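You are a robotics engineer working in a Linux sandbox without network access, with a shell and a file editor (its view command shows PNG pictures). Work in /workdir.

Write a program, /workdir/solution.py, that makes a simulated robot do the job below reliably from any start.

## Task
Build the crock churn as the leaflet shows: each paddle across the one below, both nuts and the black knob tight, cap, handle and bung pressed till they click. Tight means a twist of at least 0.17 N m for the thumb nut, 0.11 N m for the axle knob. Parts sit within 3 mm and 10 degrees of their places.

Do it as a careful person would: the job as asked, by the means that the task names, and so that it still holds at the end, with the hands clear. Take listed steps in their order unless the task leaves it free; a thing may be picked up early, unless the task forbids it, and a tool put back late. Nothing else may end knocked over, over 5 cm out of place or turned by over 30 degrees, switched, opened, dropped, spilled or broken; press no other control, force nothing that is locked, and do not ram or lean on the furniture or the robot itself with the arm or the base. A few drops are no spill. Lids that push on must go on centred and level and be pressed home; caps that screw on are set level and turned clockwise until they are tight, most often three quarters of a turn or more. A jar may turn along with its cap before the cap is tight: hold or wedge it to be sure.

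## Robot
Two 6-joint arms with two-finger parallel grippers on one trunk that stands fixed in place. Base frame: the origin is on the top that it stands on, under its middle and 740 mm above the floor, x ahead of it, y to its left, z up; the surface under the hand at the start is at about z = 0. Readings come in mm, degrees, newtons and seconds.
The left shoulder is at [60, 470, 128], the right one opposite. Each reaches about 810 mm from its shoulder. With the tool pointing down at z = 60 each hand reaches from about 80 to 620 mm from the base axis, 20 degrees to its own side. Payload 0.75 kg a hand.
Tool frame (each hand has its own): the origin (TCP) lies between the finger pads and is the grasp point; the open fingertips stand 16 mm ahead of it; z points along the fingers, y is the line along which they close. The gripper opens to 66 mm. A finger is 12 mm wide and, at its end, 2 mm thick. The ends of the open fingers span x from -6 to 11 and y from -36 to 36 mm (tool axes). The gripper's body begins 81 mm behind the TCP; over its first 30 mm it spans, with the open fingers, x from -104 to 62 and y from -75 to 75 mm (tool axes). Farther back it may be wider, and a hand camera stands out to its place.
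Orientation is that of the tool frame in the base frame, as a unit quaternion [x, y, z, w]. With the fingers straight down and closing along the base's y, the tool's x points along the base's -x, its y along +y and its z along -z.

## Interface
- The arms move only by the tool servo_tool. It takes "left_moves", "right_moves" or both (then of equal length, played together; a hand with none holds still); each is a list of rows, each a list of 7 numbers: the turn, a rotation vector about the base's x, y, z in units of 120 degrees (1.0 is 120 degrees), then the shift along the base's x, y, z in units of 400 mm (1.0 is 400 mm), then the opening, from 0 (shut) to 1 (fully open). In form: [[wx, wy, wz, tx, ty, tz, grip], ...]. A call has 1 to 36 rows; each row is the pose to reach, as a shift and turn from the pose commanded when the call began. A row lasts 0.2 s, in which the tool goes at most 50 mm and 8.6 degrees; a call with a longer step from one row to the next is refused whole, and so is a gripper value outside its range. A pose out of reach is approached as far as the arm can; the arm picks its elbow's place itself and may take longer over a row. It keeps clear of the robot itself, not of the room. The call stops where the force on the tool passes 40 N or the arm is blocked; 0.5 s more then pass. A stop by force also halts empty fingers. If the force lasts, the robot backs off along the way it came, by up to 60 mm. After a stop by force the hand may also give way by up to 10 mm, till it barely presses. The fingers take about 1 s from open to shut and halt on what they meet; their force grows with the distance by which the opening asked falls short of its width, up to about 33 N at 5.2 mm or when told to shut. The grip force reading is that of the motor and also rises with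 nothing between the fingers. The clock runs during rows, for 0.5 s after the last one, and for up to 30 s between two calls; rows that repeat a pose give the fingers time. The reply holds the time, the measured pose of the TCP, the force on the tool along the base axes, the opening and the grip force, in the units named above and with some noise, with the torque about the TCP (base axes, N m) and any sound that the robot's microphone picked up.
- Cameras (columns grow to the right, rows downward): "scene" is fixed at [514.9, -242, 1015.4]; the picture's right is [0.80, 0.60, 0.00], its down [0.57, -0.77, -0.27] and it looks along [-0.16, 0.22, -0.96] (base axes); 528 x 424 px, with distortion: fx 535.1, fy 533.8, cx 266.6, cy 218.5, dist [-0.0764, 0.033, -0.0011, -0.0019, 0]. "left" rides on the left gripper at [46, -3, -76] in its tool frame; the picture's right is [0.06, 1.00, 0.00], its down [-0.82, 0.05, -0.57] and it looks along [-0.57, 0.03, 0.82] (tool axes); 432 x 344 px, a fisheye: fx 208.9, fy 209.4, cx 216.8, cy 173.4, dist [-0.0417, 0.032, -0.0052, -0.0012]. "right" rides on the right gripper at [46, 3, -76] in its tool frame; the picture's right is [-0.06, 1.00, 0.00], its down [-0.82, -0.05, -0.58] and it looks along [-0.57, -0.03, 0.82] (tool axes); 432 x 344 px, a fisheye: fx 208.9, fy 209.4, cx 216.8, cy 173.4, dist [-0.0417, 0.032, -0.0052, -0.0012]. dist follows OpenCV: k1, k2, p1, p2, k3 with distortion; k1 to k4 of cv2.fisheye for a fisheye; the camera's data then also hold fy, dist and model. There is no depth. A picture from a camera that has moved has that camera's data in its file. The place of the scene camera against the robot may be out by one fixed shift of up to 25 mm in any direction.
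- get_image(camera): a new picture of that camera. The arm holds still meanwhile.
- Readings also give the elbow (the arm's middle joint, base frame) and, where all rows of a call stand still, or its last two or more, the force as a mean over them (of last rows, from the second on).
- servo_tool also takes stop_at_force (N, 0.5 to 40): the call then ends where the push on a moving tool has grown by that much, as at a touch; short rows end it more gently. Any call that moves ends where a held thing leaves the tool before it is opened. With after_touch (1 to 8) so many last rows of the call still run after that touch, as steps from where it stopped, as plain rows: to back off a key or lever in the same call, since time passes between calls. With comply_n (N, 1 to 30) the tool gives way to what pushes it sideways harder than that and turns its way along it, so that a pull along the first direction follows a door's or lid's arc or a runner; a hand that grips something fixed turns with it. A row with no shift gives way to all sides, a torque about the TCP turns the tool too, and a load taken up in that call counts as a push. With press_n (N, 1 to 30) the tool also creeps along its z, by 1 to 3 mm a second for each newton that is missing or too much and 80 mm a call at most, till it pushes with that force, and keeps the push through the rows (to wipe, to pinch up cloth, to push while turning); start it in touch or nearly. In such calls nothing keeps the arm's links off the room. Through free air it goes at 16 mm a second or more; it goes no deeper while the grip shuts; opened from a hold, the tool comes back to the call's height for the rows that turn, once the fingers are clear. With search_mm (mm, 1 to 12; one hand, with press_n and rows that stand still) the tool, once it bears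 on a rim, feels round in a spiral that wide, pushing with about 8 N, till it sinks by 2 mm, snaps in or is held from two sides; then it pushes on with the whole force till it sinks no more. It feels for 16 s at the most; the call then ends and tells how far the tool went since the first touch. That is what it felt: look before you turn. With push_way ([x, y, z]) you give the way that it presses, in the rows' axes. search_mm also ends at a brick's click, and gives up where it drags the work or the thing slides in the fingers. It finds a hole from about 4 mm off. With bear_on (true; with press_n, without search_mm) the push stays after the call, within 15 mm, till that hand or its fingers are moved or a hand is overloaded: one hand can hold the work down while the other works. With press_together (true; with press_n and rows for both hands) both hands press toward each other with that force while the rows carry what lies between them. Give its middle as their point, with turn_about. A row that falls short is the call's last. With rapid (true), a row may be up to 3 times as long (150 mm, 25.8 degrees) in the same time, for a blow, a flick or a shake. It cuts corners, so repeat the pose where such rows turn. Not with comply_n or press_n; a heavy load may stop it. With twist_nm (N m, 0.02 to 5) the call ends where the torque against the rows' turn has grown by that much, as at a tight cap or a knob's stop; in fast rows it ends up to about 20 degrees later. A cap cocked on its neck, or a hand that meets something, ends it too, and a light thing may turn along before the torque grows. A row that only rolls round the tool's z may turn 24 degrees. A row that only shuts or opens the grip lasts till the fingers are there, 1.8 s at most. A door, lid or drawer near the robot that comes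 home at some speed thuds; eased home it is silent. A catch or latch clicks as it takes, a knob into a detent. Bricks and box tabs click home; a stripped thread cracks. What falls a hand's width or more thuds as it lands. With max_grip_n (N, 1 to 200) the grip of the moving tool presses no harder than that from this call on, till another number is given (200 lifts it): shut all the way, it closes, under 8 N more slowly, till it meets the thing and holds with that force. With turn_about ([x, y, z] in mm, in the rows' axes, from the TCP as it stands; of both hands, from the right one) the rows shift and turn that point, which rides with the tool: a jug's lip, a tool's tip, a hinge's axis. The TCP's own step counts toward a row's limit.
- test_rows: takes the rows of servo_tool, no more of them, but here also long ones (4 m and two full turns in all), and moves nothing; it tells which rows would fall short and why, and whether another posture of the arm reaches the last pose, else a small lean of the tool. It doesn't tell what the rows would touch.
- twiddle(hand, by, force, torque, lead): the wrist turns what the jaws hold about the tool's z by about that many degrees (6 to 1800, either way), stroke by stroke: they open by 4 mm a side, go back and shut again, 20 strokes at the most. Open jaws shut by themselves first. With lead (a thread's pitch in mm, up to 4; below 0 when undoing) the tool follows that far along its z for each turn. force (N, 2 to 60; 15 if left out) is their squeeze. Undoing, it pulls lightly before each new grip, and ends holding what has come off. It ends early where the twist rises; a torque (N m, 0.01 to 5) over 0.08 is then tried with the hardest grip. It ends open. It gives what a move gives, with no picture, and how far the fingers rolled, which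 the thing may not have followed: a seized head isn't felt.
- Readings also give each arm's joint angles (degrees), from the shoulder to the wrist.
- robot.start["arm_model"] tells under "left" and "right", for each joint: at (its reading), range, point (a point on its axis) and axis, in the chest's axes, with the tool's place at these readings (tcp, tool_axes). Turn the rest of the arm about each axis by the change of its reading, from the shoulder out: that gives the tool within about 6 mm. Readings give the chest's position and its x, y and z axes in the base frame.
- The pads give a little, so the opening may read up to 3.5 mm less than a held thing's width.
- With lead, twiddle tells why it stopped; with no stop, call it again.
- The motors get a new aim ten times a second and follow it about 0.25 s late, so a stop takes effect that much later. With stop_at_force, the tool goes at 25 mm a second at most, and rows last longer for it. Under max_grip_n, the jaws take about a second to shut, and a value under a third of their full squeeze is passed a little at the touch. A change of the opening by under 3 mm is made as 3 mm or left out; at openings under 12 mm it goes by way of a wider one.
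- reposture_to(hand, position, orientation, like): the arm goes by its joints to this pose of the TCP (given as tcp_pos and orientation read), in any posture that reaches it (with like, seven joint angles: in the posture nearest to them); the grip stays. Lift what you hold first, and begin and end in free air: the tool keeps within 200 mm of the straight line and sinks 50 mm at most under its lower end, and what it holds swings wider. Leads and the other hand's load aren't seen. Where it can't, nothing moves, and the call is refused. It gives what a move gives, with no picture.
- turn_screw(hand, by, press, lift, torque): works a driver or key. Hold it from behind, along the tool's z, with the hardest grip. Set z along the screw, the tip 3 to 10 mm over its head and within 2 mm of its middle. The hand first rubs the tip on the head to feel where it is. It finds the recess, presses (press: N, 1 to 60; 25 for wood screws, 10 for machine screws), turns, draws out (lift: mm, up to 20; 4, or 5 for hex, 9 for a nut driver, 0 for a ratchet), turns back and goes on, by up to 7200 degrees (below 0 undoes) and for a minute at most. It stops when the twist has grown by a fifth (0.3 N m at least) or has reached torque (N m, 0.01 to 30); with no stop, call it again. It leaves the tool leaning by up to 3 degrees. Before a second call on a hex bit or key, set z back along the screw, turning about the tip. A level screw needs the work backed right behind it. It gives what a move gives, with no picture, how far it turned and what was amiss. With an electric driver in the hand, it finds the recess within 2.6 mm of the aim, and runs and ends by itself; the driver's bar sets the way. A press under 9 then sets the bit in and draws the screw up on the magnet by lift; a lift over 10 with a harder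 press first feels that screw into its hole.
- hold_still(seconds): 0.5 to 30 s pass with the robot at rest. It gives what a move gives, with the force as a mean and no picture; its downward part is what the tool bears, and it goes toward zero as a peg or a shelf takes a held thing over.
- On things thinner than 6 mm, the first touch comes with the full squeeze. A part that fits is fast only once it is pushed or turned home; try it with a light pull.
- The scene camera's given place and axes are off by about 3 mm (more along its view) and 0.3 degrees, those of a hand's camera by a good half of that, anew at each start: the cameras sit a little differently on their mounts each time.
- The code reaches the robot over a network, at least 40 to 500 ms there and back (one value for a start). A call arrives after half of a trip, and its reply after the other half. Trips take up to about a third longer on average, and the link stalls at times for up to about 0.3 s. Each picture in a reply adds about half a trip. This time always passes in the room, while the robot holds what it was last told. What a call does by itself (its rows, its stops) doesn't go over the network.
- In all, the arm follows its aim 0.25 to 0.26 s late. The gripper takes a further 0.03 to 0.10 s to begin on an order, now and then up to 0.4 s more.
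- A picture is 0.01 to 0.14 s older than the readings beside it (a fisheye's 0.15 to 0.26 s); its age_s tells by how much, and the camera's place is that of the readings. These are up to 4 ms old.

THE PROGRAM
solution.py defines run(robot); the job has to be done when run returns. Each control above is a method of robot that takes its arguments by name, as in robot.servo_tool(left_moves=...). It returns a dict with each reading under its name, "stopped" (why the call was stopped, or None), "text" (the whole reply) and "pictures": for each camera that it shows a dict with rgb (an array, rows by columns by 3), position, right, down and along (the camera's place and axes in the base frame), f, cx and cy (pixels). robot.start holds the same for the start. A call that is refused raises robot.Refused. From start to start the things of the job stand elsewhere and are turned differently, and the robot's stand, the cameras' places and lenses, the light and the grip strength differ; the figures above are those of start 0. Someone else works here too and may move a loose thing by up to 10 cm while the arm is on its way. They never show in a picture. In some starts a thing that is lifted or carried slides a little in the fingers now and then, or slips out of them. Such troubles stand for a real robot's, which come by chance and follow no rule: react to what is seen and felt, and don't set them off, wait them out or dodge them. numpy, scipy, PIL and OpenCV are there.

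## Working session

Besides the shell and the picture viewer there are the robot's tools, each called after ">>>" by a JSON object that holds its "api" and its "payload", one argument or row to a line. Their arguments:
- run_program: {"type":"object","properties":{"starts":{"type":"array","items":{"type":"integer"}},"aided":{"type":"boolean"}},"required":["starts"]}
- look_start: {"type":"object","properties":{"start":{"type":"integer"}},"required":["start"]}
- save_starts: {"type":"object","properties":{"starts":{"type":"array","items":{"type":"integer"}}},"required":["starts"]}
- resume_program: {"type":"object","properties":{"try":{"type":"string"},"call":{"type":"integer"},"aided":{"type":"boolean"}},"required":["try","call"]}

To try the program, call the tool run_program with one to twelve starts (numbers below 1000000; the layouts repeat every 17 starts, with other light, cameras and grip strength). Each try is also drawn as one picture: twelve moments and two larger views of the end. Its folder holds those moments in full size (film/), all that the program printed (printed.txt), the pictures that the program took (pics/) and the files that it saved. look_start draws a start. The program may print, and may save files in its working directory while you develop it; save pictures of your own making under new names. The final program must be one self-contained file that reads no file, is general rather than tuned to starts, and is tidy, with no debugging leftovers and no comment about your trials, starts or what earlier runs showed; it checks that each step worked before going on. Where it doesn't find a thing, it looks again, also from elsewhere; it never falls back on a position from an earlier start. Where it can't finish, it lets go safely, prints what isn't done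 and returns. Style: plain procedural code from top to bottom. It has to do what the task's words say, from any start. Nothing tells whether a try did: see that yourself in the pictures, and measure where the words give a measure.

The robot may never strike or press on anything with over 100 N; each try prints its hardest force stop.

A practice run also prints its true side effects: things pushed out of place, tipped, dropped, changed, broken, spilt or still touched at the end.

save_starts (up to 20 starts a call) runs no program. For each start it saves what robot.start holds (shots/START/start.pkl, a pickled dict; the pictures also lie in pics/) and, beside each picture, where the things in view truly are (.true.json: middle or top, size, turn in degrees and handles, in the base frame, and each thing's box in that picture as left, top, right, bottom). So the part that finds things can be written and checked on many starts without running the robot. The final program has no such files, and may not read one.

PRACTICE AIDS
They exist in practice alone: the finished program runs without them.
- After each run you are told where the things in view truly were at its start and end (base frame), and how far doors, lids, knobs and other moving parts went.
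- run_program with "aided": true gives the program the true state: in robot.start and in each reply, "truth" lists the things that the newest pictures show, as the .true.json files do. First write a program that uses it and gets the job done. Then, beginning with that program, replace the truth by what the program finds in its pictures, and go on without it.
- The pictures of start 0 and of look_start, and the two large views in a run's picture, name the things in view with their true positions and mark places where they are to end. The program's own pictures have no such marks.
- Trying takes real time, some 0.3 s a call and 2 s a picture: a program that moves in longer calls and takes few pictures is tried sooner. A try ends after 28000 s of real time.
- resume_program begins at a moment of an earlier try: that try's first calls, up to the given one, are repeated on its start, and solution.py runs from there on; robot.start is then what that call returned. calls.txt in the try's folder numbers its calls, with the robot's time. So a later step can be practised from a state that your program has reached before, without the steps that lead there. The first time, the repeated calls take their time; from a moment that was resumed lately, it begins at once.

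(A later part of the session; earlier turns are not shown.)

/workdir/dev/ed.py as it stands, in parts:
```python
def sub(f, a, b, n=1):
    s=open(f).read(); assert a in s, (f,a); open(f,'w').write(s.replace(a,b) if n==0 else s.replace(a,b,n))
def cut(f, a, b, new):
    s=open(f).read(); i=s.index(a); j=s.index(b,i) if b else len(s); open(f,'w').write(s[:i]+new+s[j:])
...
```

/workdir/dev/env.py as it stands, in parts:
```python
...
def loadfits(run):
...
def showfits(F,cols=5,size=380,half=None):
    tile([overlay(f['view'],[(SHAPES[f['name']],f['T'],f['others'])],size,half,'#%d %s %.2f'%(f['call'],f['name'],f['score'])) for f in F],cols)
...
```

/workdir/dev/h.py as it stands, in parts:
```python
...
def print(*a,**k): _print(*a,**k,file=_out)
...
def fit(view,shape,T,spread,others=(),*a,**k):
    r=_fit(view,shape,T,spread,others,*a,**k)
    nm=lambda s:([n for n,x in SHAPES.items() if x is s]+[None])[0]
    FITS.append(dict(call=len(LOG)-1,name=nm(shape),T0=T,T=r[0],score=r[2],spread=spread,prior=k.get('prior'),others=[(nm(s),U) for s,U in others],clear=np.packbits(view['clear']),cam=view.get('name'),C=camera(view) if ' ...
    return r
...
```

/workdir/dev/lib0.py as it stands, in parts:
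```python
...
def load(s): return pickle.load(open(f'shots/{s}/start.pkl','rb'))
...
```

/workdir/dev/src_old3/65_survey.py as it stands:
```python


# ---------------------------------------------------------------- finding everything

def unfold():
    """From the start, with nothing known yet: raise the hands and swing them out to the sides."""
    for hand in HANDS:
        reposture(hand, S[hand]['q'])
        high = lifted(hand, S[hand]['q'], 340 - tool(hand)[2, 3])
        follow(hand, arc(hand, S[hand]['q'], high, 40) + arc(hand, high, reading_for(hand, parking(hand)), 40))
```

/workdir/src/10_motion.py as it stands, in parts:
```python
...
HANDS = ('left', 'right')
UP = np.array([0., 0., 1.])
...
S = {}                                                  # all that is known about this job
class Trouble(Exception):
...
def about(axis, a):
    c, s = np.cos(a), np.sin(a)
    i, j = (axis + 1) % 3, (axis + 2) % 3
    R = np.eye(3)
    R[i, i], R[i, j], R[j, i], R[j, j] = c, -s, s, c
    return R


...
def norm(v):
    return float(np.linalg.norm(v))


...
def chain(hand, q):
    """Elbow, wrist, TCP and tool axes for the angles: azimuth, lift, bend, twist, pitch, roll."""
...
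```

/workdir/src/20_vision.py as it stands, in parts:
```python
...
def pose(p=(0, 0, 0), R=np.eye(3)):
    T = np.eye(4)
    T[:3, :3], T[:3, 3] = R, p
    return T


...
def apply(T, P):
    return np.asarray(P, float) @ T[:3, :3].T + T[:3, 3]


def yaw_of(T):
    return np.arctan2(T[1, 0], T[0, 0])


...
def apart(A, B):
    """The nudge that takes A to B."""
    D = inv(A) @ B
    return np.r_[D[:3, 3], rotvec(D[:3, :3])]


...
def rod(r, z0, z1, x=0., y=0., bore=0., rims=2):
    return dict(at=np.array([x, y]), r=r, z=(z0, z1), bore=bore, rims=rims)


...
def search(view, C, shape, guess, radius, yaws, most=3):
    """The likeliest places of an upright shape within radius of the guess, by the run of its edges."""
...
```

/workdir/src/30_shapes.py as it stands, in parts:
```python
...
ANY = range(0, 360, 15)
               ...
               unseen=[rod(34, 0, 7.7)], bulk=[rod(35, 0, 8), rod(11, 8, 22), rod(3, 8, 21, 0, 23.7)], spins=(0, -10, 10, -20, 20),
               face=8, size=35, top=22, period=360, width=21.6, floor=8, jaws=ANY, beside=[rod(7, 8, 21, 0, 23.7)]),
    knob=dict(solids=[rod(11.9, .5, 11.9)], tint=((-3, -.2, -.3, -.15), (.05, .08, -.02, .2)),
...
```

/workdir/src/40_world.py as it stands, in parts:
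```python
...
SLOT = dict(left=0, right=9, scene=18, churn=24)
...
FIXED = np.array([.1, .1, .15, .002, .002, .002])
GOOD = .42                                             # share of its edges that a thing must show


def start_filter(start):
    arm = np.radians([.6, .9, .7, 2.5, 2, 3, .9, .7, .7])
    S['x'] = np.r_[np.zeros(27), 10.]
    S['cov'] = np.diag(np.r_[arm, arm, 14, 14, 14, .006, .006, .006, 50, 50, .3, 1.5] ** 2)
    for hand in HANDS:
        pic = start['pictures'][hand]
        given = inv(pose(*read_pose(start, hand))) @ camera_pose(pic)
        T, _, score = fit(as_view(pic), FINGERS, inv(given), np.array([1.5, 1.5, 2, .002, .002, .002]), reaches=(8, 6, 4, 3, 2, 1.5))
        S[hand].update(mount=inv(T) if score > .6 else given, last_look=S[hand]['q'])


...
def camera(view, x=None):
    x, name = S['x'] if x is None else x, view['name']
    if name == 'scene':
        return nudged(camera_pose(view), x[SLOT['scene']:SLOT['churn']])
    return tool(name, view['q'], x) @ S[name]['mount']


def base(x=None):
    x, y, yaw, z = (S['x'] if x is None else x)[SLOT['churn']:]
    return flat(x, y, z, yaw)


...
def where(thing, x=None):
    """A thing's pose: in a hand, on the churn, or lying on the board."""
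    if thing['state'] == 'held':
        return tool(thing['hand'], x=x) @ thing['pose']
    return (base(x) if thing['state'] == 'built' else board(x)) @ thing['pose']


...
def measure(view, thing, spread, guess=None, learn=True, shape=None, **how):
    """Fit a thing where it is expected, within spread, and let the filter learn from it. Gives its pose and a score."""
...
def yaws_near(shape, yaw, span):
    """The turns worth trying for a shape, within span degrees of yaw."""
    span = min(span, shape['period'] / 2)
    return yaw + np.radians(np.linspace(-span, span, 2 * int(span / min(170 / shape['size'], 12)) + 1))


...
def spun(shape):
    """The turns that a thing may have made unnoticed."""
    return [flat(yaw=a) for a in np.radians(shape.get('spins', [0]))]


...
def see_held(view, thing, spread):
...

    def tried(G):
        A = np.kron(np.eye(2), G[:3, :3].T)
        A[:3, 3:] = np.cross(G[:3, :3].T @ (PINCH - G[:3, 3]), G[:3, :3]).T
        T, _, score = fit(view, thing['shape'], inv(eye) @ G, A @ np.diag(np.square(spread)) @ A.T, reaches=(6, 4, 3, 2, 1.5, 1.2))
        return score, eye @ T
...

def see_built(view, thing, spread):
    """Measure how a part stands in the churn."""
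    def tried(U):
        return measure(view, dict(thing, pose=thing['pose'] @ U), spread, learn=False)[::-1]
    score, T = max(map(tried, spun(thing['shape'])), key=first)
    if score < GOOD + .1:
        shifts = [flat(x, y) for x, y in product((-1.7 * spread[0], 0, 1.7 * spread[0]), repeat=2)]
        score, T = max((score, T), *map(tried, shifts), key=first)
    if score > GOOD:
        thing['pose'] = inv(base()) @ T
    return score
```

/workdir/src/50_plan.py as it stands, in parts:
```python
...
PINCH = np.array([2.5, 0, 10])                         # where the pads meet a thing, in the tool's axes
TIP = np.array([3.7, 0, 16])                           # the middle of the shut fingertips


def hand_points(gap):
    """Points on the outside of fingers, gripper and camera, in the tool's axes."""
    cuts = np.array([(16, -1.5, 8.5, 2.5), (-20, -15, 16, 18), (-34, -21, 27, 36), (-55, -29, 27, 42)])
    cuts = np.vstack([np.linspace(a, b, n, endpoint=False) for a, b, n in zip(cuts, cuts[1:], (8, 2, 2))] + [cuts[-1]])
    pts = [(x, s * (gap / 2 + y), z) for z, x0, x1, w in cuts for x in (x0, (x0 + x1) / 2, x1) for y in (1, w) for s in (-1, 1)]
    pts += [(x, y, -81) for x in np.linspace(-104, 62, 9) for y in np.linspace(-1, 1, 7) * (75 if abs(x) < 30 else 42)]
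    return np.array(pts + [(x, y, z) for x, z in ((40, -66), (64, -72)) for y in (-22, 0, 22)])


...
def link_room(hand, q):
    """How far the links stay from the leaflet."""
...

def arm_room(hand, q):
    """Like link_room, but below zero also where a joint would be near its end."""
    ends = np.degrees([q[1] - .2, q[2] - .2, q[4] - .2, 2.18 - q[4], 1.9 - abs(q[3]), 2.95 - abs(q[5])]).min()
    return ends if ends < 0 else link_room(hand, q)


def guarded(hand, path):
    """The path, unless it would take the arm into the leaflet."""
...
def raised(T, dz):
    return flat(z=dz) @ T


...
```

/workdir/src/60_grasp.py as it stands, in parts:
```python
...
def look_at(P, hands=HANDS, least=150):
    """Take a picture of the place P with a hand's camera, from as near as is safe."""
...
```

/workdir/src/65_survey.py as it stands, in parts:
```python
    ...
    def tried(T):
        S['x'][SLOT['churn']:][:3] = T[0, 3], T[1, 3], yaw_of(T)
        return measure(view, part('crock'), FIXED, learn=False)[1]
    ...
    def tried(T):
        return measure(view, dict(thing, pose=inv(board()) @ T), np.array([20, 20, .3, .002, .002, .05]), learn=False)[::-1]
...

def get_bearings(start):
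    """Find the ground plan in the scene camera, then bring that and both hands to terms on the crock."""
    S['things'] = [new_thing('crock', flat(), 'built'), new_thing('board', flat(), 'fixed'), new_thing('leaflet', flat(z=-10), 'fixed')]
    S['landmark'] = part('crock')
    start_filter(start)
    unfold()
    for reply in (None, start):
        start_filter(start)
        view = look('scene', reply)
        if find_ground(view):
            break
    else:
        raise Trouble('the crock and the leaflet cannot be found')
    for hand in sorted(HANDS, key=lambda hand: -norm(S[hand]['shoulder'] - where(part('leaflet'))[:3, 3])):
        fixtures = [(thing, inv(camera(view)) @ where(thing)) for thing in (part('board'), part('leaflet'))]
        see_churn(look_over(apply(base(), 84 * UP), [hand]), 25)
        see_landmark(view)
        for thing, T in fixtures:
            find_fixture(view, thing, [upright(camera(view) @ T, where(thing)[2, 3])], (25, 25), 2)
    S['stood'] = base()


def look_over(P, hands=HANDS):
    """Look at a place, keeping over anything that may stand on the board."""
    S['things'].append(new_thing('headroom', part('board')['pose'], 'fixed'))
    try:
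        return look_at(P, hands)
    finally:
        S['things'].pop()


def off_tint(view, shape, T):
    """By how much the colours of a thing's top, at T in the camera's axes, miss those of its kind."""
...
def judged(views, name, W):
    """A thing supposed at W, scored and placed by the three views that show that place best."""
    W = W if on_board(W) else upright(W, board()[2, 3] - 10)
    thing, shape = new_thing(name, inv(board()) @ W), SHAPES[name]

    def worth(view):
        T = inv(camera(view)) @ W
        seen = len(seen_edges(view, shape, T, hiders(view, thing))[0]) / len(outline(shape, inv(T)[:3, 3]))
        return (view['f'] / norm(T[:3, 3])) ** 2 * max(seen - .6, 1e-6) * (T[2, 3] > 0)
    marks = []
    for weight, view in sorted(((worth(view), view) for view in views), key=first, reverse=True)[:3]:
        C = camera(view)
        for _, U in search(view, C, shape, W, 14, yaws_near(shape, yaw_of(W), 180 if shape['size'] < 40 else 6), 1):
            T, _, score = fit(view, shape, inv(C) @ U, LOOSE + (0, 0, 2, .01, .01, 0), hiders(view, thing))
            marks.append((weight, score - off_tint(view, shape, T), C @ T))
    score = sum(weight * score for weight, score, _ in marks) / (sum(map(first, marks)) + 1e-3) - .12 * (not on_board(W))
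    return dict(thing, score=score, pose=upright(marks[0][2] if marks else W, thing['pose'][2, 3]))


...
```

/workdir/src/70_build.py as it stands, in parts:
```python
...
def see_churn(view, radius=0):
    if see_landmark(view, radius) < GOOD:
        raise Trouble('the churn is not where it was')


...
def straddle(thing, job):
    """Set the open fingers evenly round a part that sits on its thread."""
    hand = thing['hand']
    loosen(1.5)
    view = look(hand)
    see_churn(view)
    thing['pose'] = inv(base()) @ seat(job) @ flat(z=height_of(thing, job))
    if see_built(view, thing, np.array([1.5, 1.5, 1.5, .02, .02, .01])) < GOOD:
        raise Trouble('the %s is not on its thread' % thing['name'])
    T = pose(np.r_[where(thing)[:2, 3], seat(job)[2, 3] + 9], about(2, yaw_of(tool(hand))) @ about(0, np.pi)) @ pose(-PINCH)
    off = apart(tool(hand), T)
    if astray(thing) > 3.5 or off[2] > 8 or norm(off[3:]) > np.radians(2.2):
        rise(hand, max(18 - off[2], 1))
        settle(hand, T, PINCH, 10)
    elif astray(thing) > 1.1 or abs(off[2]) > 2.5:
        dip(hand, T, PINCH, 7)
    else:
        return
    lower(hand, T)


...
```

View /workdir/pics/a.png

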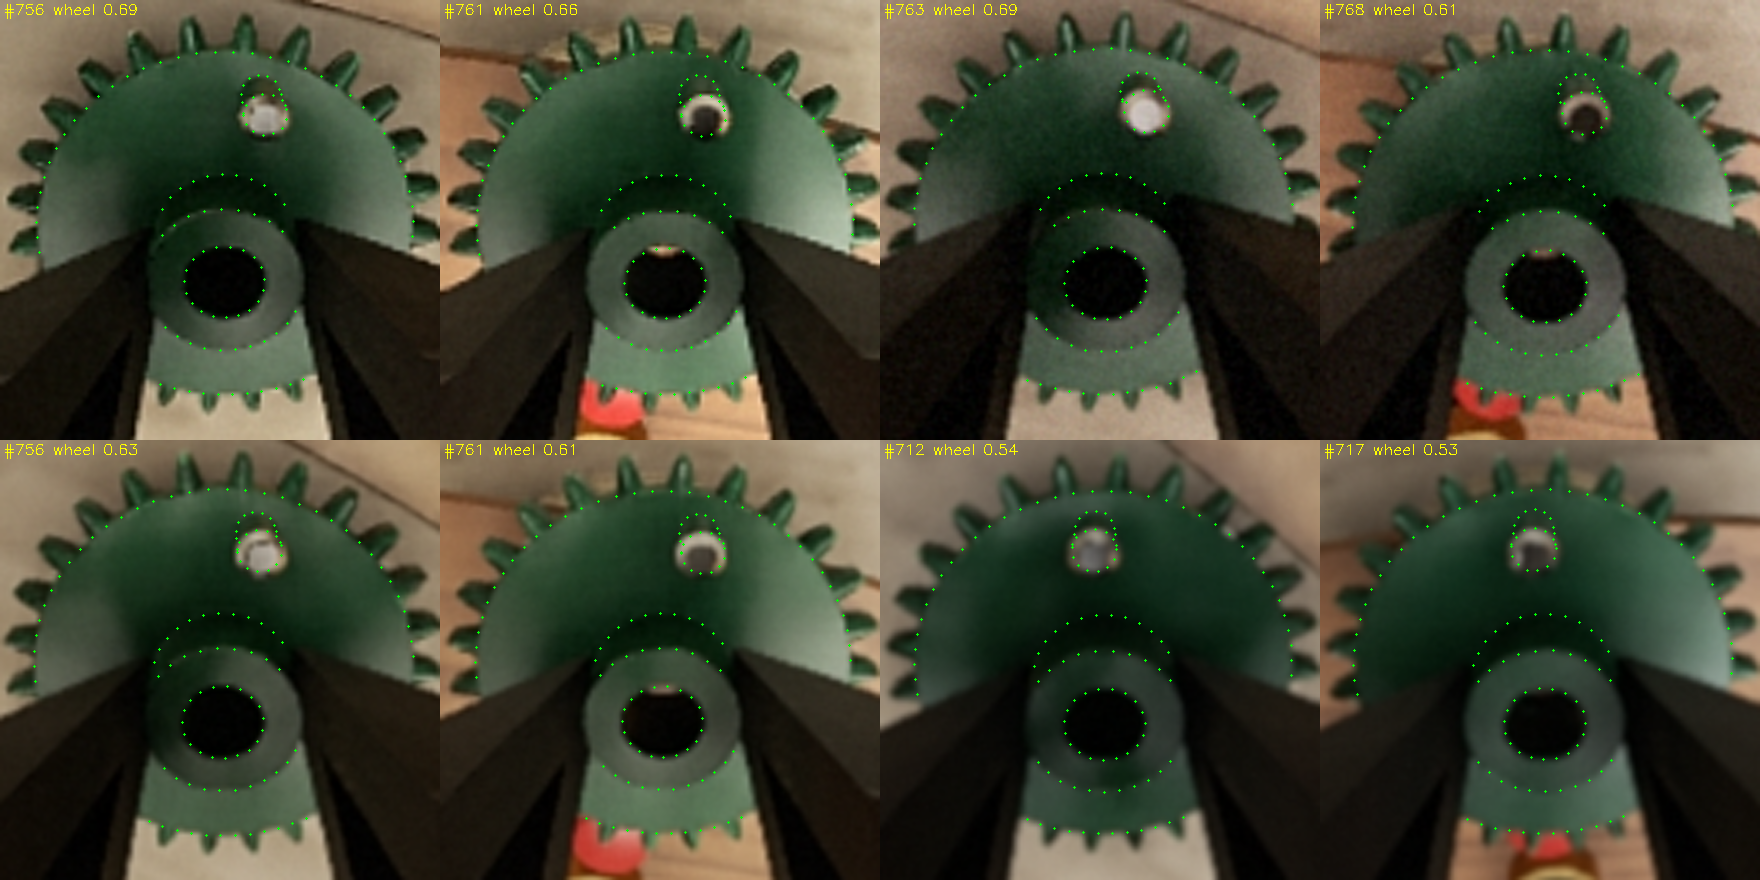

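```bash
cd /workdir; grep "see_built knob\|TROUBLE\|look_at_seat\|recover" runs/029_start204/trace.txt | cut -c1-130; for s in 201 202 203 205 206 209 210 211; do grep "see_built knob" runs/029_start$s/trace.txt | awk '{printf "%s ",$5} END{print ""}'; done;  for s in 201 202 203 204 205 206 209 210 211; do grep "see_built nut" runs/029_start$s/trace.txt | awk '{printf "%s ",$5} END{print ""}'; done; grep -n "stopped" runs/029_start210/trace.txt | cut -c1-300; cat > /tmp/a.py <<'E'
exec(open('/workdir/dev/env.py').read())
import re
sel=[]
L,F=loadfits('029_start204')
W=[f for f in F if f['name']=='knob' and f['prior'] is not None and (f['C']@f['T'])[2,3]>80]
calls=sorted(set(f['call'] for f in W))
for c in calls:
    sel.append(max([f for f in W if f['call']==c],key=lambda f:f['score']))
showfits(sel[:18],6,300,45)
E
python /tmp/a.py
```

```text
1178.1 #585 see_built knob 0.49 [-1.0 45.6 124.0 | tilt -0.6 0.2 yaw -0.0]
1202.3 #598 see_built knob 0.44 [-0.7 45.8 122.6 | tilt -0.5 -0.1 yaw 0.0]
1229.8 #612 see_built knob 0.42 [0.0 45.5 122.6 | tilt 0.0 0.0 yaw -0.0]
TROUBLE the knob is not on its thread @ 1229.8 #612 put_in/screw_home/straddle []
1239.4 #616 see_built knob 0.65 [0.0 46.0 121.0 | tilt 3.1 -1.3 yaw -45.1]
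1239.4 #616 see_built knob 0.67 [-0.3 46.5 122.2 | tilt 3.3 -2.3 yaw -45.0]
1239.4 #616 see_built knob 0.68 [-0.9 47.2 123.7 | tilt 3.8 -3.9 yaw -45.0]
1239.4 #616 look_at_seat 0.68 [-0.9 47.2 123.7 | tilt 3.8 -3.9 yaw -45.0]
1239.4 #616 recover built finished False
1247.4 #620 see_built knob 0.59 [-0.8 44.4 123.3 | tilt -0.3 -0.3 yaw 0.0]
1274.0 #634 see_built knob 0.47 [-0.5 45.5 120.9 | tilt -0.4 0.8 yaw 0.0]
1296.4 #646 see_built knob 0.46 [-0.6 45.4 120.3 | tilt 0.3 0.0 yaw -0.0]
1319.0 #658 see_built knob 0.40 [0.0 45.5 120.3 | tilt 0.0 0.0 yaw -0.0]
TROUBLE the knob is not on its thread @ 1319.0 #658 put_in/screw_home/straddle []
1328.7 #662 see_built knob 0.69 [-0.3 46.4 119.5 | tilt 2.2 -2.6 yaw -45.0]
1328.7 #662 see_built knob 0.69 [-0.5 46.7 120.2 | tilt 2.4 -2.9 yaw -45.0]
1328.7 #662 see_built knob 0.69 [-1.1 47.3 121.7 | tilt 3.6 -3.7 yaw -44.9]
1328.7 #662 look_at_seat 0.69 [-0.5 46.7 120.2 | tilt 2.4 -2.9 yaw -45.0]
1328.7 #662 recover built finished False
1336.7 #666 see_built knob 0.60 [-0.9 44.9 120.7 | tilt -0.1 -0.5 yaw 0.0]
1363.3 #680 see_built knob 0.41 [0.0 45.5 120.7 | tilt 0.0 0.0 yaw -0.0]
TROUBLE the knob is not on its thread @ 1363.3 #680 put_in/screw_home/straddle []
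1373.1 #684 see_built knob 0.70 [-0.3 46.4 118.5 | tilt 2.5 -2.3 yaw -45.0]
1373.1 #684 see_built knob 0.70 [-0.5 46.6 119.2 | tilt 3.1 -2.4 yaw -45.0]
1373.1 #684 see_built knob 0.69 [-1.0 47.1 120.4 | tilt 4.3 -3.1 yaw -44.9]
1373.1 #684 look_at_seat 0.70 [-0.5 46.6 119.2 | tilt 3.1 -2.4 yaw -45.0]
1373.1 #684 recover built finished False
1381.2 #688 see_built knob 0.58 [-0.8 45.1 119.4 | tilt -0.0 -0.0 yaw 0.0]
1434.2 #727 see_built knob 0.39 [-0.0 45.5 119.4 | tilt 0.0 0.0 yaw -0.0]
TROUBLE the knob is not on its thread @ 1434.2 #727 put_in/screw_home/straddle []
1443.7 #731 see_built knob 0.69 [-0.4 46.5 118.1 | tilt 3.4 -2.3 yaw -45.0]
1443.7 #731 see_built knob 0.70 [-0.6 46.9 119.2 | tilt 3.3 -3.1 yaw -45.0]
1443.7 #731 see_built knob 0.67 [-1.0 47.4 120.4 | tilt 3.8 -3.4 yaw -44.9]
1443.7 #731 look_at_seat 0.70 [-0.6 46.9 119.2 | tilt 3.3 -3.1 yaw -45.0]
1443.7 #731 recover built finished False
1452.0 #735 see_built knob 0.58 [-0.8 44.7 118.9 | tilt -0.3 -0.1 yaw 0.0]
1478.8 #751 see_built knob 0.62 [-0.3 46.5 118.7 | tilt -0.2 -0.1 yaw -0.0]
0.60 0.65 0.64 0.62 0.69 0.67 0.64 0.65 0.64 
0.59 0.61 0.58 0.65 0.66 0.72 0.65 0.62 0.59 
0.69 0.63 0.59 0.64 0.61 0.70 0.66 0.64 0.67 
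0.58 0.59 0.65 0.55 0.61 0.59 0.64 0.57 0.69 
0.67 0.69 0.61 0.64 0.67 0.71 0.63 0.65 0.63 
0.66 0.64 0.71 0.65 0.68 0.73 0.68 0.69 0.65 
0.62 0.59 0.62 0.62 0.69 0.60 0.62 0.55 0.64 
0.59 0.64 0.67 0.69 0.63 0.65 0.69 0.64 0.65 
0.76 0.76 0.77 0.75 0.78 0.75 0.77 0.78 0.79 0.68 0.67 0.64 0.67 0.62 0.64 0.65 0.65 0.76 
0.77 0.72 0.70 0.78 0.76 0.73 0.74 0.75 0.79 0.61 0.62 0.62 0.66 0.63 0.64 0.66 0.84 
0.79 0.76 0.80 0.81 0.78 0.78 0.81 0.79 0.80 0.76 0.75 0.67 0.67 0.69 0.70 0.66 0.69 0.81 
0.70 0.68 0.67 0.66 0.70 0.68 0.63 0.55 0.76 0.60 0.62 0.55 0.57 0.58 0.62 0.57 0.58 0.79 
0.74 0.74 0.72 0.74 0.71 0.74 0.73 0.68 0.74 0.68 0.66 0.64 0.83 0.65 0.68 0.65 0.72 0.82 
0.79 0.72 0.68 0.81 0.75 0.77 0.76 0.72 0.75 0.77 0.65 0.70 0.75 0.67 0.63 0.64 0.69 0.63 0.82 
0.78 0.75 0.75 0.77 0.75 0.72 0.80 0.79 0.78 0.70 0.76 0.66 0.73 0.73 0.77 0.75 0.78 0.84 
0.74 0.73 0.76 0.75 0.72 0.72 0.74 0.71 0.69 0.71 0.67 0.69 0.64 0.67 0.63 0.67 0.83 
0.79 0.77 0.80 0.78 0.77 0.76 0.79 0.78 0.81 0.74 0.72 0.78 0.71 0.69 0.75 0.78 0.70 0.81 
1215:1807.3 #1053 bear_down 22 tool [0.4 -31.0 137.9 | tilt 0.5 0.3 yaw 101.2] F [2.9, 3.8, 2.7] gap 0.1 ['stops so far: 1, the hardest at 40 N', 'stopped in row 6 (right hand): the force on the tool passed its limit at 40 N (the readings are from after the stop); the commanded pose is now the measu
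```

View /workdir/pics/a.png

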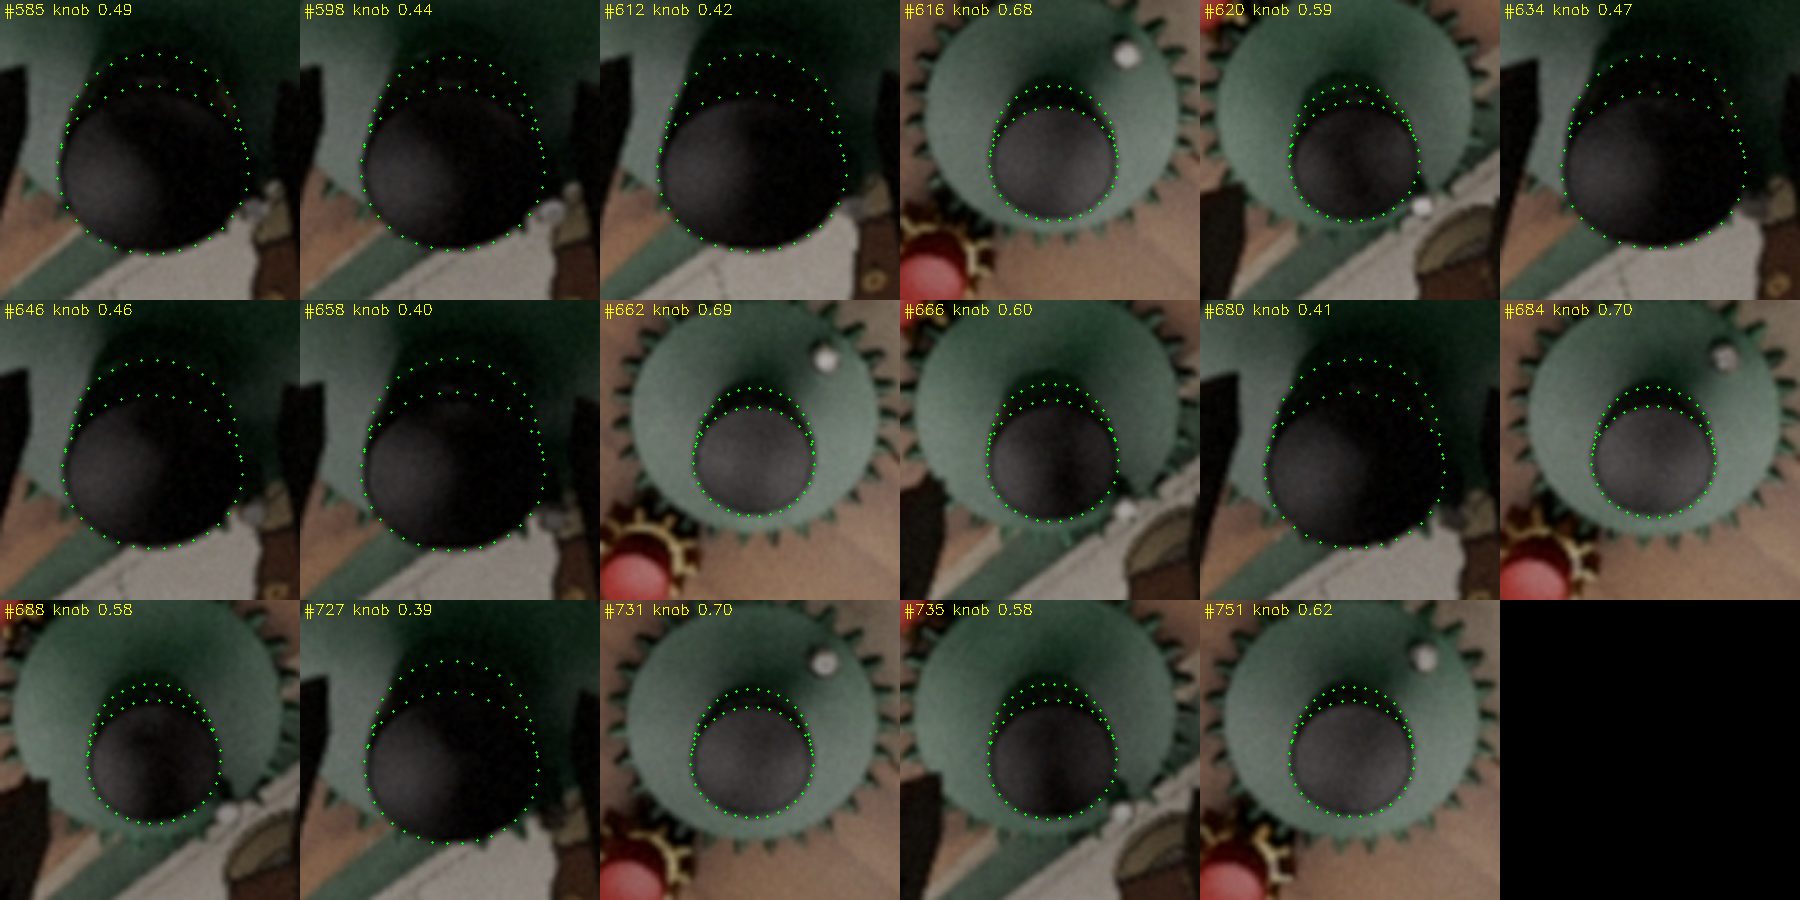

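```bash
cd /workdir; for s in 201 202 203 204 205 206 209 210 211; do echo -n "$s: "; grep "bear_down\|-----" runs/029_start$s/trace.txt | awk '/-----/{if($3=="cap"||$3=="handle"||$3=="bung")printf "| %s ",$3; next} {f=$0; sub(/.*F \[/,"",f); sub(/\].*/,"",f); split(f,a,","); if($0~/snap/) printf "SNAP@%s(F%s,%s) ",$4,a[3]+0,$5=="tool"?"tip":"held"; else if($0~/stopped/) printf "STOP@%s ",$4; else if($4==0) printf ". "} END{print ""}'; done; grep -B9 -A16 "stopped in row" runs/029_start210/trace.txt | cut -c1-130
```

```text
201: | cap . SNAP@16(F23.1,tip) . | handle . SNAP@16(F23,tip) . | bung . SNAP@16(F22.8,tip) . 
202: | cap SNAP@10(F15.4,held) . | handle SNAP@7(F6.6,held) . | bung . SNAP@16(F21.8,tip) . 
203: | cap SNAP@10(F15.8,held) . | handle . SNAP@10(F11.2,tip) . | bung . SNAP@16(F16.7,tip) . 
204: | cap . SNAP@16(F18.2,tip) . | handle SNAP@10(F12.2,held) . | bung . SNAP@16(F19.4,tip) . 
205: | cap . SNAP@13(F19.3,tip) . | handle . SNAP@13(F16.6,tip) . | bung . SNAP@16(F15.8,tip) . 
206: | cap . SNAP@13(F14.7,tip) . | handle . SNAP@10(F16.2,tip) . | bung . SNAP@16(F17.6,tip) . 
209: | cap . SNAP@13(F17.3,tip) . | handle SNAP@10(F15,held) . | bung . SNAP@16(F20.2,tip) . 
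210: | cap . SNAP@16(F23.6,tip) . | handle . SNAP@13(F16.1,tip) . | bung . STOP@22 . SNAP@16(F23.5,tip) . 
211: | cap . SNAP@16(F19.8,tip) . | handle . SNAP@16(F18.7,tip) . | bung . SNAP@19(F27.9,tip) . 
1791.2 #1045 dip h 10.0 at 9.8 err 2.64 0.44 -> tool [0.2 -36.9 150.3 | tilt 0.8 -0.8 yaw 101.1] Fz -6 
1791.2 #1045 settle askew [0.5 0.5 0. ]
1793.8 #1046 dip h -4.0 at 2.4 err 0.03 0.22 -> tool [0.6 -39.7 142.9 | tilt 0.6 -0.6 yaw 101.1] Fz -4 
1795.7 #1047 bear_down 4 tool [0.6 -39.7 140.7 | tilt 0.7 -0.6 yaw 101.1] F [6.7, 10.3, 7.7] gap 0.0 
1797.6 #1048 bear_down 7 tool [0.2 -39.0 140.4 | tilt 0.6 -0.7 yaw 101.1] F [1.7, 2.3, 8.3] gap 0.0 
1799.6 #1049 bear_down 10 tool [-0.1 -37.9 140.2 | tilt 0.6 -0.6 yaw 101.1] F [7.8, 11.9, 15.9] gap 0.0 
1801.5 #1050 bear_down 13 tool [-0.3 -37.0 140.0 | tilt 0.6 -0.7 yaw 101.1] F [6.7, 9.2, 19.4] gap 0.0 
1803.4 #1051 bear_down 16 tool [-0.3 -36.3 139.8 | tilt 0.7 -0.8 yaw 101.1] F [4.5, 7.1, 20.1] gap 0.0 
1805.4 #1052 bear_down 19 tool [-0.9 -31.3 138.0 | tilt 0.4 0.4 yaw 101.0] F [-0.8, -0.1, 21.7] gap 0.0 
1807.3 #1053 bear_down 22 tool [0.4 -31.0 137.9 | tilt 0.5 0.3 yaw 101.2] F [2.9, 3.8, 2.7] gap 0.1 ['stops so far: 1, the hardest
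1809.2 #1054 bear_down 0 tool [0.5 -29.0 143.1 | tilt 0.7 0.2 yaw 101.2] F [6.7, 11.9, -0.4] gap 0.0 ['stops so far: 1, the hardes
1811.3 #1055 go right miss [-0.5  0.9  1.5] F [-1.6, -1.7, -5.2]  ['stops so far: 1, the hardest at 40 N']
1813.8 #1057 travel right miss [-0.1 -2.7 -0.1]
1813.8 #1057 travel right miss [-0.1 -2.7 -0.1]
1813.8 #1058 see_landmark 0.80 [317.6 -63.8 135.8   8.1]
1813.8 #1058 see_built bung 0.61 [0.3 -36.2 102.1 | tilt -2.8 8.3 yaw 165.6]
1816.0 #1059 set_jaws 0.0 -> 0.0 ['stops so far: 1, the hardest at 40 N']
1819.7 #1061 dip h 10.0 at 10.8 err 1.05 -0.50 -> tool [-0.8 -35.4 149.7 | tilt 0.2 -1.1 yaw 101.2] Fz -1 ['stops so far: 1, the h
1819.7 #1061 settle askew [ 0.1  0.2 -0. ]
1822.2 #1062 dip h -4.0 at -0.3 err -0.64 -0.29 -> tool [-0.2 -37.4 138.6 | tilt 0.1 -0.2 yaw 101.2] Fz 1 ['stops so far: 1, the h
1824.2 #1063 bear_down 4 tool [-0.0 -37.8 138.4 | tilt 0.1 -0.4 yaw 101.2] F [2.8, 3.9, 6.2] gap 0.0 ['stops so far: 1, the hardes
1826.1 #1064 bear_down 7 tool [0.2 -38.1 137.9 | tilt 0.1 -0.5 yaw 101.3] F [-5.1, -7.9, 3.7] gap 0.0 ['stops so far: 1, the harde
1828.0 #1065 bear_down 10 tool [0.3 -38.3 137.7 | tilt 0.2 -0.5 yaw 101.3] F [-2.9, -4.7, 9.2] gap 0.0 ['stops so far: 1, the hard
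1830.0 #1066 bear_down 13 tool [0.7 -39.1 137.6 | tilt 0.2 -0.5 yaw 101.3] F [-1.1, -2.3, 14.9] gap 0.0 ['stops so far: 1, the har
1831.9 #1067 bear_down 16 tool [0.6 -40.0 135.6 | tilt 0.1 -0.6 yaw 101.3] F [5.8, 8.0, 23.5] gap 0.0 ['heard: snap', 'stops so fa
1833.8 #1068 bear_down 0 tool [0.4 -38.4 135.7 | tilt 0.0 -0.1 yaw 101.3] F [-0.1, -0.5, -0.6] gap 0.0 ['stops so far: 1, the hard
```

```bash
cd /workdir; for f in runs/*/trace.txt; do if grep -q "slipped" $f; then echo "== $f"; grep -m1 -B4 "slipped" $f | grep -v "File\|\^\^\|^    " | cut -c1-150; fi; done 2>/dev/null | head -90; ls runs | cut -d_ -f1 | uniq -c | tr '\n' ' '
```

```text
== runs/022_start18/trace.txt
== runs/022_start22/trace.txt
== runs/027_start22/trace.txt
1233.8 #727 dip h 0.0 at 0.3 err -2.00 -0.26 -> tool [242.6 52.0 26.4 | tilt 0.9 -0.7 yaw 135.7] Fz 1 
1235.0 #728 set_jaws 0.0 -> 20.5 
1237.0 #729 go right miss [-2.   0.9 -8.9] F [-0.2, -5.1, -7.3] [235.7 58.1 20.9 | tilt 1.7 -1.6 yaw 31.2] 
1237.0 #730 see_held wheel 0.54 [ 4.57 -0.11 25.54] rot [  1.    0.  113.6] gap 20.0
TROUBLE the wheel slipped out of the fingers @ 1239.3 #731 put_in/engage/travel/follow/send/send ['stopped in row 5 (right hand): the held thing left 
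== runs/029_start202/trace.txt
 112.4 #43 settle askew [ 0.2 -0.2 -0. ]
 115.6 #44 dip h 0.0 at 3.6 err 0.79 -0.24 -> tool [144.0 54.7 97.6 | tilt 0.5 -0.0 yaw 88.6] Fz 1 
 117.0 #45 dip h 0.0 at -0.3 err 0.35 0.32 -> tool [144.4 54.5 93.7 | tilt 0.4 0.3 yaw 88.7] Fz -1 
 118.2 #46 set_jaws 0.0 -> 9.0 
TROUBLE the shaft slipped out of the fingers @ 120.8 #47 put_in/fetch/take_up/go/follow/send/send ['stopped in row 8 (right hand): the held thing left
== runs/029_start211/trace.txt
 985.2 #594 dip h 0.0 at -1.0 err 0.37 0.19 -> tool [197.0 81.4 17.0 | tilt 0.1 0.1 yaw 163.2] Fz -1 
 986.5 #595 set_jaws 0.0 -> 27.3 
 988.8 #596 go right miss [ 0.2 -0.9 -0. ] F [-0.3, 1.7, -2.2] [195.9 80.6 30.9 | tilt -0.2 0.2 yaw 109.7] 
 988.8 #597 see_held pinion 0.69 [ 1.94 -0.01 20.48] rot [ 1.8  0.  53.8] gap 27.3
TROUBLE the pinion slipped out of the fingers @ 992.8 #598 put_in/engage/travel/follow/send/send ['heard: thud', 'stopped in row 13 (right hand): the 
      1 002       1 003       1 004       2 005       1 006       3 007       1 008       2 009       2 010       1 011       1 012       1 013       1 014       1 015       1 016       3 017       2 018       2 019       1 020      11 021       8 022       1 023       8 024       4 027       1 028      12 029 
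```

```bash
cd /workdir; cat > /tmp/a.py <<'E'
exec(open('/workdir/dev/env.py').read())
import glob,re
for d in sorted(glob.glob('/workdir/runs/02[1-9]_*')):
    try: L=pickle.load(open(d+'/log.pkl','rb'))
    except: continue
    grips=0;tl=None
    for i,(n,k,o) in enumerate(L):
        if 'left_tcp_pos' not in o or n=='get_image': continue
        if o.get('stopped') and 'left' in str(o['stopped']) and 'held thing' in str(o['stopped']):
            h='left' if 'left_moves' in k else 'right'
            prev=[x for x in L[:i] if 'left_tcp_pos' in x[2] and x[0]!='get_image']
            j=max(a for a,x in enumerate(prev) if x[2][h+'_finger_gap']>prev[-1][2][h+'_finger_gap']+4)
            g=prev[j+1][2]
            print(d[-12:],i,'t',o['time_s'],'since grip %.1f'%(o['time_s']-g['time_s']),'moved',(np.array(o[h+'_tcp_pos'])-g[h+'_tcp_pos']).round(),'gap',g[h+'_finger_gap'],o.get('heard'),o['stopped'][:110])
E
python /tmp/a.py
```

```text
/022_start17 776 t 1432.0 since grip 4.7 moved [-7.  5.  7.] gap 23.5 None stopped in row 4 (left hand): the held thing left the tool; the commanded pose is now the measured one
/022_start18 252 t 441.6 since grip 2.1 moved [-0. -1. 32.] gap 22.2 None stopped in row 6 (right hand): the held thing left the tool; the commanded pose is now the measured one
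/022_start18 737 t 1192.9 since grip 5.9 moved [-19.   5.   2.] gap 23.7 None stopped in row 4 (right hand): the held thing left the tool; the commanded pose is now the measured one
/022_start19 509 t 793.9 since grip 1.6 moved [-4.  0.  1.] gap 7.9 None stopped in row 1 (left hand): the held thing left the tool; the commanded pose is now the measured one
/022_start19 789 t 1265.5 since grip 3.6 moved [-10.  -1.   1.] gap 23.8 None stopped in row 4 (right hand): the held thing left the tool; the commanded pose is now the measured one
/022_start20 550 t 822.4 since grip 3.0 moved [-3. -0.  2.] gap 11.7 None stopped in row 1 (left hand): the held thing left the tool; the commanded pose is now the measured one
/022_start20 570 t 846.0 since grip 8.7 moved [-9. -7.  0.] gap 23.1 None stopped in row 1 (left hand): the held thing left the tool; the commanded pose is now the measured one
/022_start22 222 t 387.4 since grip 5.2 moved [ 76. -25. 132.] gap 22.1 thud stopped in row 9 (right hand): the held thing left the tool; the commanded pose is now the measured one
/022_start23 464 t 772.1 since grip 7.1 moved [ 4. -2.  1.] gap 23.8 None stopped in row 4 (left hand): the held thing left the tool; the commanded pose is now the measured one
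/022_start23 882 t 1525.8 since grip 2.2 moved [ 5. -6. -0.] gap 24.1 None stopped in row 4 (right hand): the held thing left the tool; the commanded pose is now the measured one
/022_start25 481 t 712.5 since grip 1.5 moved [-4. -0.  1.] gap 8.0 None stopped in row 1 (left hand): the held thing left the tool; the commanded pose is now the measured one
/022_start25 495 t 731.7 since grip 1.2 moved [-2. -0. -0.] gap 15.0 None stopped in row 1 (left hand): the held thing left the tool; the commanded pose is now the measured one
/027_start22 731 t 1239.3 since grip 4.3 moved [13. -7. 88.] gap 20.5 None stopped in row 5 (right hand): the held thing left the tool; the commanded pose is now the measured one
029_start202 47 t 120.8 since grip 2.6 moved [ 2.  1. 29.] gap 9.0 None stopped in row 8 (right hand): the held thing left the tool; the commanded pose is now the measured one
029_start211 598 t 992.8 since grip 6.3 moved [115. -45. 134.] gap 27.3 thud stopped in row 13 (right hand): the held thing left the tool; the commanded pose is now the measured one
```

```bash
cd /workdir; cp -r src dev/src_old5; cat dev/ed.py; cat > /tmp/e.py <<'E'
exec(open('/workdir/dev/ed.py').read())
sv='/workdir/src/65_survey.py'; r='/workdir/src/80_run.py'
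# A: calibration
sub(w,"""GOOD = .42                                             # share of its edges that a thing must show
""","""ARM_DOUBT = np.radians([.6, .9, .7, 2.5, 2, 3, .9, .7, .7])
GOOD = .42                                             # share of its edges that a thing must show
""")
sub(w,"""    arm = np.radians([.6, .9, .7, 2.5, 2, 3, .9, .7, .7])
""","")
sub(w,"np.diag(np.r_[arm, arm, 14,","np.diag(np.r_[ARM_DOUBT / 9, ARM_DOUBT / 9, 14,")
sub(sv,"""        see_churn(look_over(apply(base(), 84 * UP), [hand]), 25)
""","""        calibrate(hand)
""")
sub(sv,'''def get_bearings(start):''','''def calibrate(hand):
    """Learn anew how an arm truly stands, from the churn as its camera sees it."""
    mark, i = S['landmark'], SLOT[hand] + np.arange(9)
    S['cov'][i, i] += ARM_DOUBT ** 2
    for least in (150, 230, 190):
        view, W = look_over(apply(base(), 84 * UP), [hand], least), where(mark)
        guesses = [T for dz in range(-24, 25, 8)
                   for _, T in search(view, camera(view), mark['shape'], raised(W, dz), 40, yaws_near(mark['shape'], yaw_of(W), 12), 2)]
        score, guess = max([(measure(view, mark, FIXED, T, learn=False)[1], T) for T in guesses] + [(0, W)], key=first)
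        if score > .62:
            return measure(view, mark, FIXED, guess)
    raise Trouble('the churn cannot be made out from the %s hand' % hand)


def get_bearings(start):''')
sub(sv,"def look_over(P, hands=HANDS):","def look_over(P, hands=HANDS, least=150):")
sub(sv,"return look_at(P, hands)","return look_at(P, hands, least)")
# B: held fits
cut(w,"    def tried(G):\n        A = np.kron","def see_built",'''    def tried(G, reaches=(6, 4, 3, 2, 1.5, 1.2)):
        A = np.kron(np.eye(2), G[:3, :3].T)
        A[:3, 3:] = np.cross(G[:3, :3].T @ (PINCH - G[:3, 3]), G[:3, :3]).T
        T, _, score = fit(view, thing['shape'], inv(eye) @ G, A @ np.diag(np.square(spread)) @ A.T, reaches=reaches)
        off = apart(thing['pose'], eye @ T)
        return score - .02 * min(norm(off[:3]) + 12 * norm(off[3:]), 4), score, eye @ T
    best = max([tried(thing['pose'], (2, 1.5, 1.2))] + [tried(thing['pose'] @ U) for U in spun(thing['shape'])], key=first)
    if best[1] < GOOD + .04:
        slides = [pose(PINCH + (x, 0, z), about(1, a)) @ pose(-PINCH) for x, z, a in product((-4, 0, 4), (-4, 0, 5), np.linspace(-.54, .54, 7))]
        best = max(best, *(tried(U @ thing['pose']) for U in slides), key=first)
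    if best[1] > GOOD:
        thing['pose'] = best[2]
    return best[1]


''')
# C: the post
sub(p,'''def arm_room(hand, q):
    """Like link_room, but below zero also where a joint would be near its end."""
    ends = np.degrees([q[1] - .2, q[2] - .2, q[4] - .2, 2.18 - q[4], 1.9 - abs(q[3]), 2.95 - abs(q[5])]).min()
    return ends if ends < 0 else link_room(hand, q)
''','''def arm_room(hand, q):
    """How far the arm stays from the leaflet and the robot's post; below zero also where a joint would be near its end."""
    ends = np.degrees([q[1] - .2, q[2] - .2, q[4] - .2, 2.18 - q[4], 1.9 - abs(q[3]), 2.95 - abs(q[5])]).min()
    if ends < 0:
        return ends
    return min(link_room(hand, q), np.hypot(*apply(pose(*chain(hand, q)[2:]), GRIPPER)[:, :2].T).min() - 36)
''')
sub(p,'''    pts += [(x, y, -81) for x in np.linspace(-104, 62, 9) for y in np.linspace(-1, 1, 7) * (75 if abs(x) < 30 else 42)]
    return np.array(pts + [(x, y, z) for x, z in ((40, -66), (64, -72)) for y in (-22, 0, 22)])
''','''    return np.vstack([pts, GRIPPER])
''')
sub(p,'''# the middle of the shut fingertips
''','''# the middle of the shut fingertips
GRIPPER = np.array([(x, y, -81) for x in np.linspace(-104, 62, 9) for y in np.linspace(-1, 1, 7) * (75 if abs(x) < 30 else 42)]
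                   + [(x, y, z) for x, z in ((40, -66), (64, -72)) for y in (-22, 0, 22)])
''')
# D: height in the survey
sub(sv,"score - off_tint(view, shape, T), C @ T))","score - off_tint(view, shape, T) - .015 * max(abs((C @ T - W)[2, 3]) - 4, 0), C @ T))")
# wheel flats
sub(sh,"width=21.6, floor=8, jaws=ANY, beside=[rod(7, 8, 21, 0, 23.7)]),","width=21.6, floor=8, jaws=np.arange(22.5, 360, 45), beside=[rod(7, 8, 21, 0, 23.7)],\n               ends=[dict(width=21.6, jaws=ANY)]),")
# knob in the dark
sub(b,"np.array([1.5, 1.5, 1.5, .02, .02, .01])) < GOOD:","np.array([1.5, 1.5, 1.5, .02, .02, .01])) < GOOD - .12:")
E
python /tmp/e.py; cat dev/mc.py; grep -n "find_churn\|calibrate" src/*.py
```

```text
def sub(f, a, b, n=1):
    s=open(f).read(); assert a in s, (f,a); open(f,'w').write(s.replace(a,b) if n==0 else s.replace(a,b,n))
def cut(f, a, b, new):
    s=open(f).read(); i=s.index(a); j=s.index(b,i) if b else len(s); open(f,'w').write(s[:i]+new+s[j:])
m,v,sh,w,p,g,b=['/workdir/src/%s.py'%n for n in '10_motion 20_vision 30_shapes 40_world 50_plan 60_grasp 70_build'.split()]
exec(open('/workdir/dev/feat.py').read())
rng=np.random.default_rng(int(sys.argv[3]) if len(sys.argv)>3 else 1); N=int(sys.argv[2])
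V=setup('021_start%s'%sys.argv[1]); world_from_truth(V[0]['truth']); J=jobs(); t0=time.time()
def gap_to(thing):
    W=where(thing); P=np.vstack([(ring(s['r'],0,*s['at']) if 'r' in s else frame(*s['half'],0,*s['at']))[:,:3] for s in bulk(thing['shape'])])
    return room(apply(W,P)+3*UP,obstacles(thing))
for job in J[:5]:
    thing=min(lying(job['name']),key=lambda t:norm((where(t)-seat(job))[:2,3])); home=thing['pose']; bad=[]; n=0; costs=[]
    while n<N and job['name'] not in ('shaft','plate'):
        a=rng.uniform(0,7); d=rng.uniform(50,100); thing['pose']=flat(d*np.cos(a),d*np.sin(a))@home
        if not on_board(where(thing),12) or gap_to(thing)<4 or norm(where(thing)[:2,3])>max(norm(home[:2,3]),560): continue
        n+=1
        was='%s g%.0f'%((inv(base())@where(thing))[:2,3].round().astype(int).tolist(),gap_to(thing))
        way=plan_way(thing,job); c=way['cost']
        if np.isinf(c): bad.append(was+' FAIL%s'%''.join('+-'[int(np.isinf(plan_way(t,job)['cost']))] for t in lying(job['name']) if t is not thing))
        else:
            costs.append(c)
            if c>300 or way['gap']<thing['shape']['width']+12: bad.append(was+' gap%d/%d'%(way['gap'],c))
    thing['pose']=home; way=plan_way(thing,job)
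    print(job['name'],'%.0fs'%(time.time()-t0),'cost %.0f'%way['cost'],'moved: max %.0f'%max(costs+[0]),'bad %d/%d'%(len(bad),n),*bad,flush=True)
    thing.update(state='built',pose=inv(base())@seat(job))
src/65_survey.py:67:def calibrate(hand):
src/65_survey.py:96:        calibrate(hand)
```

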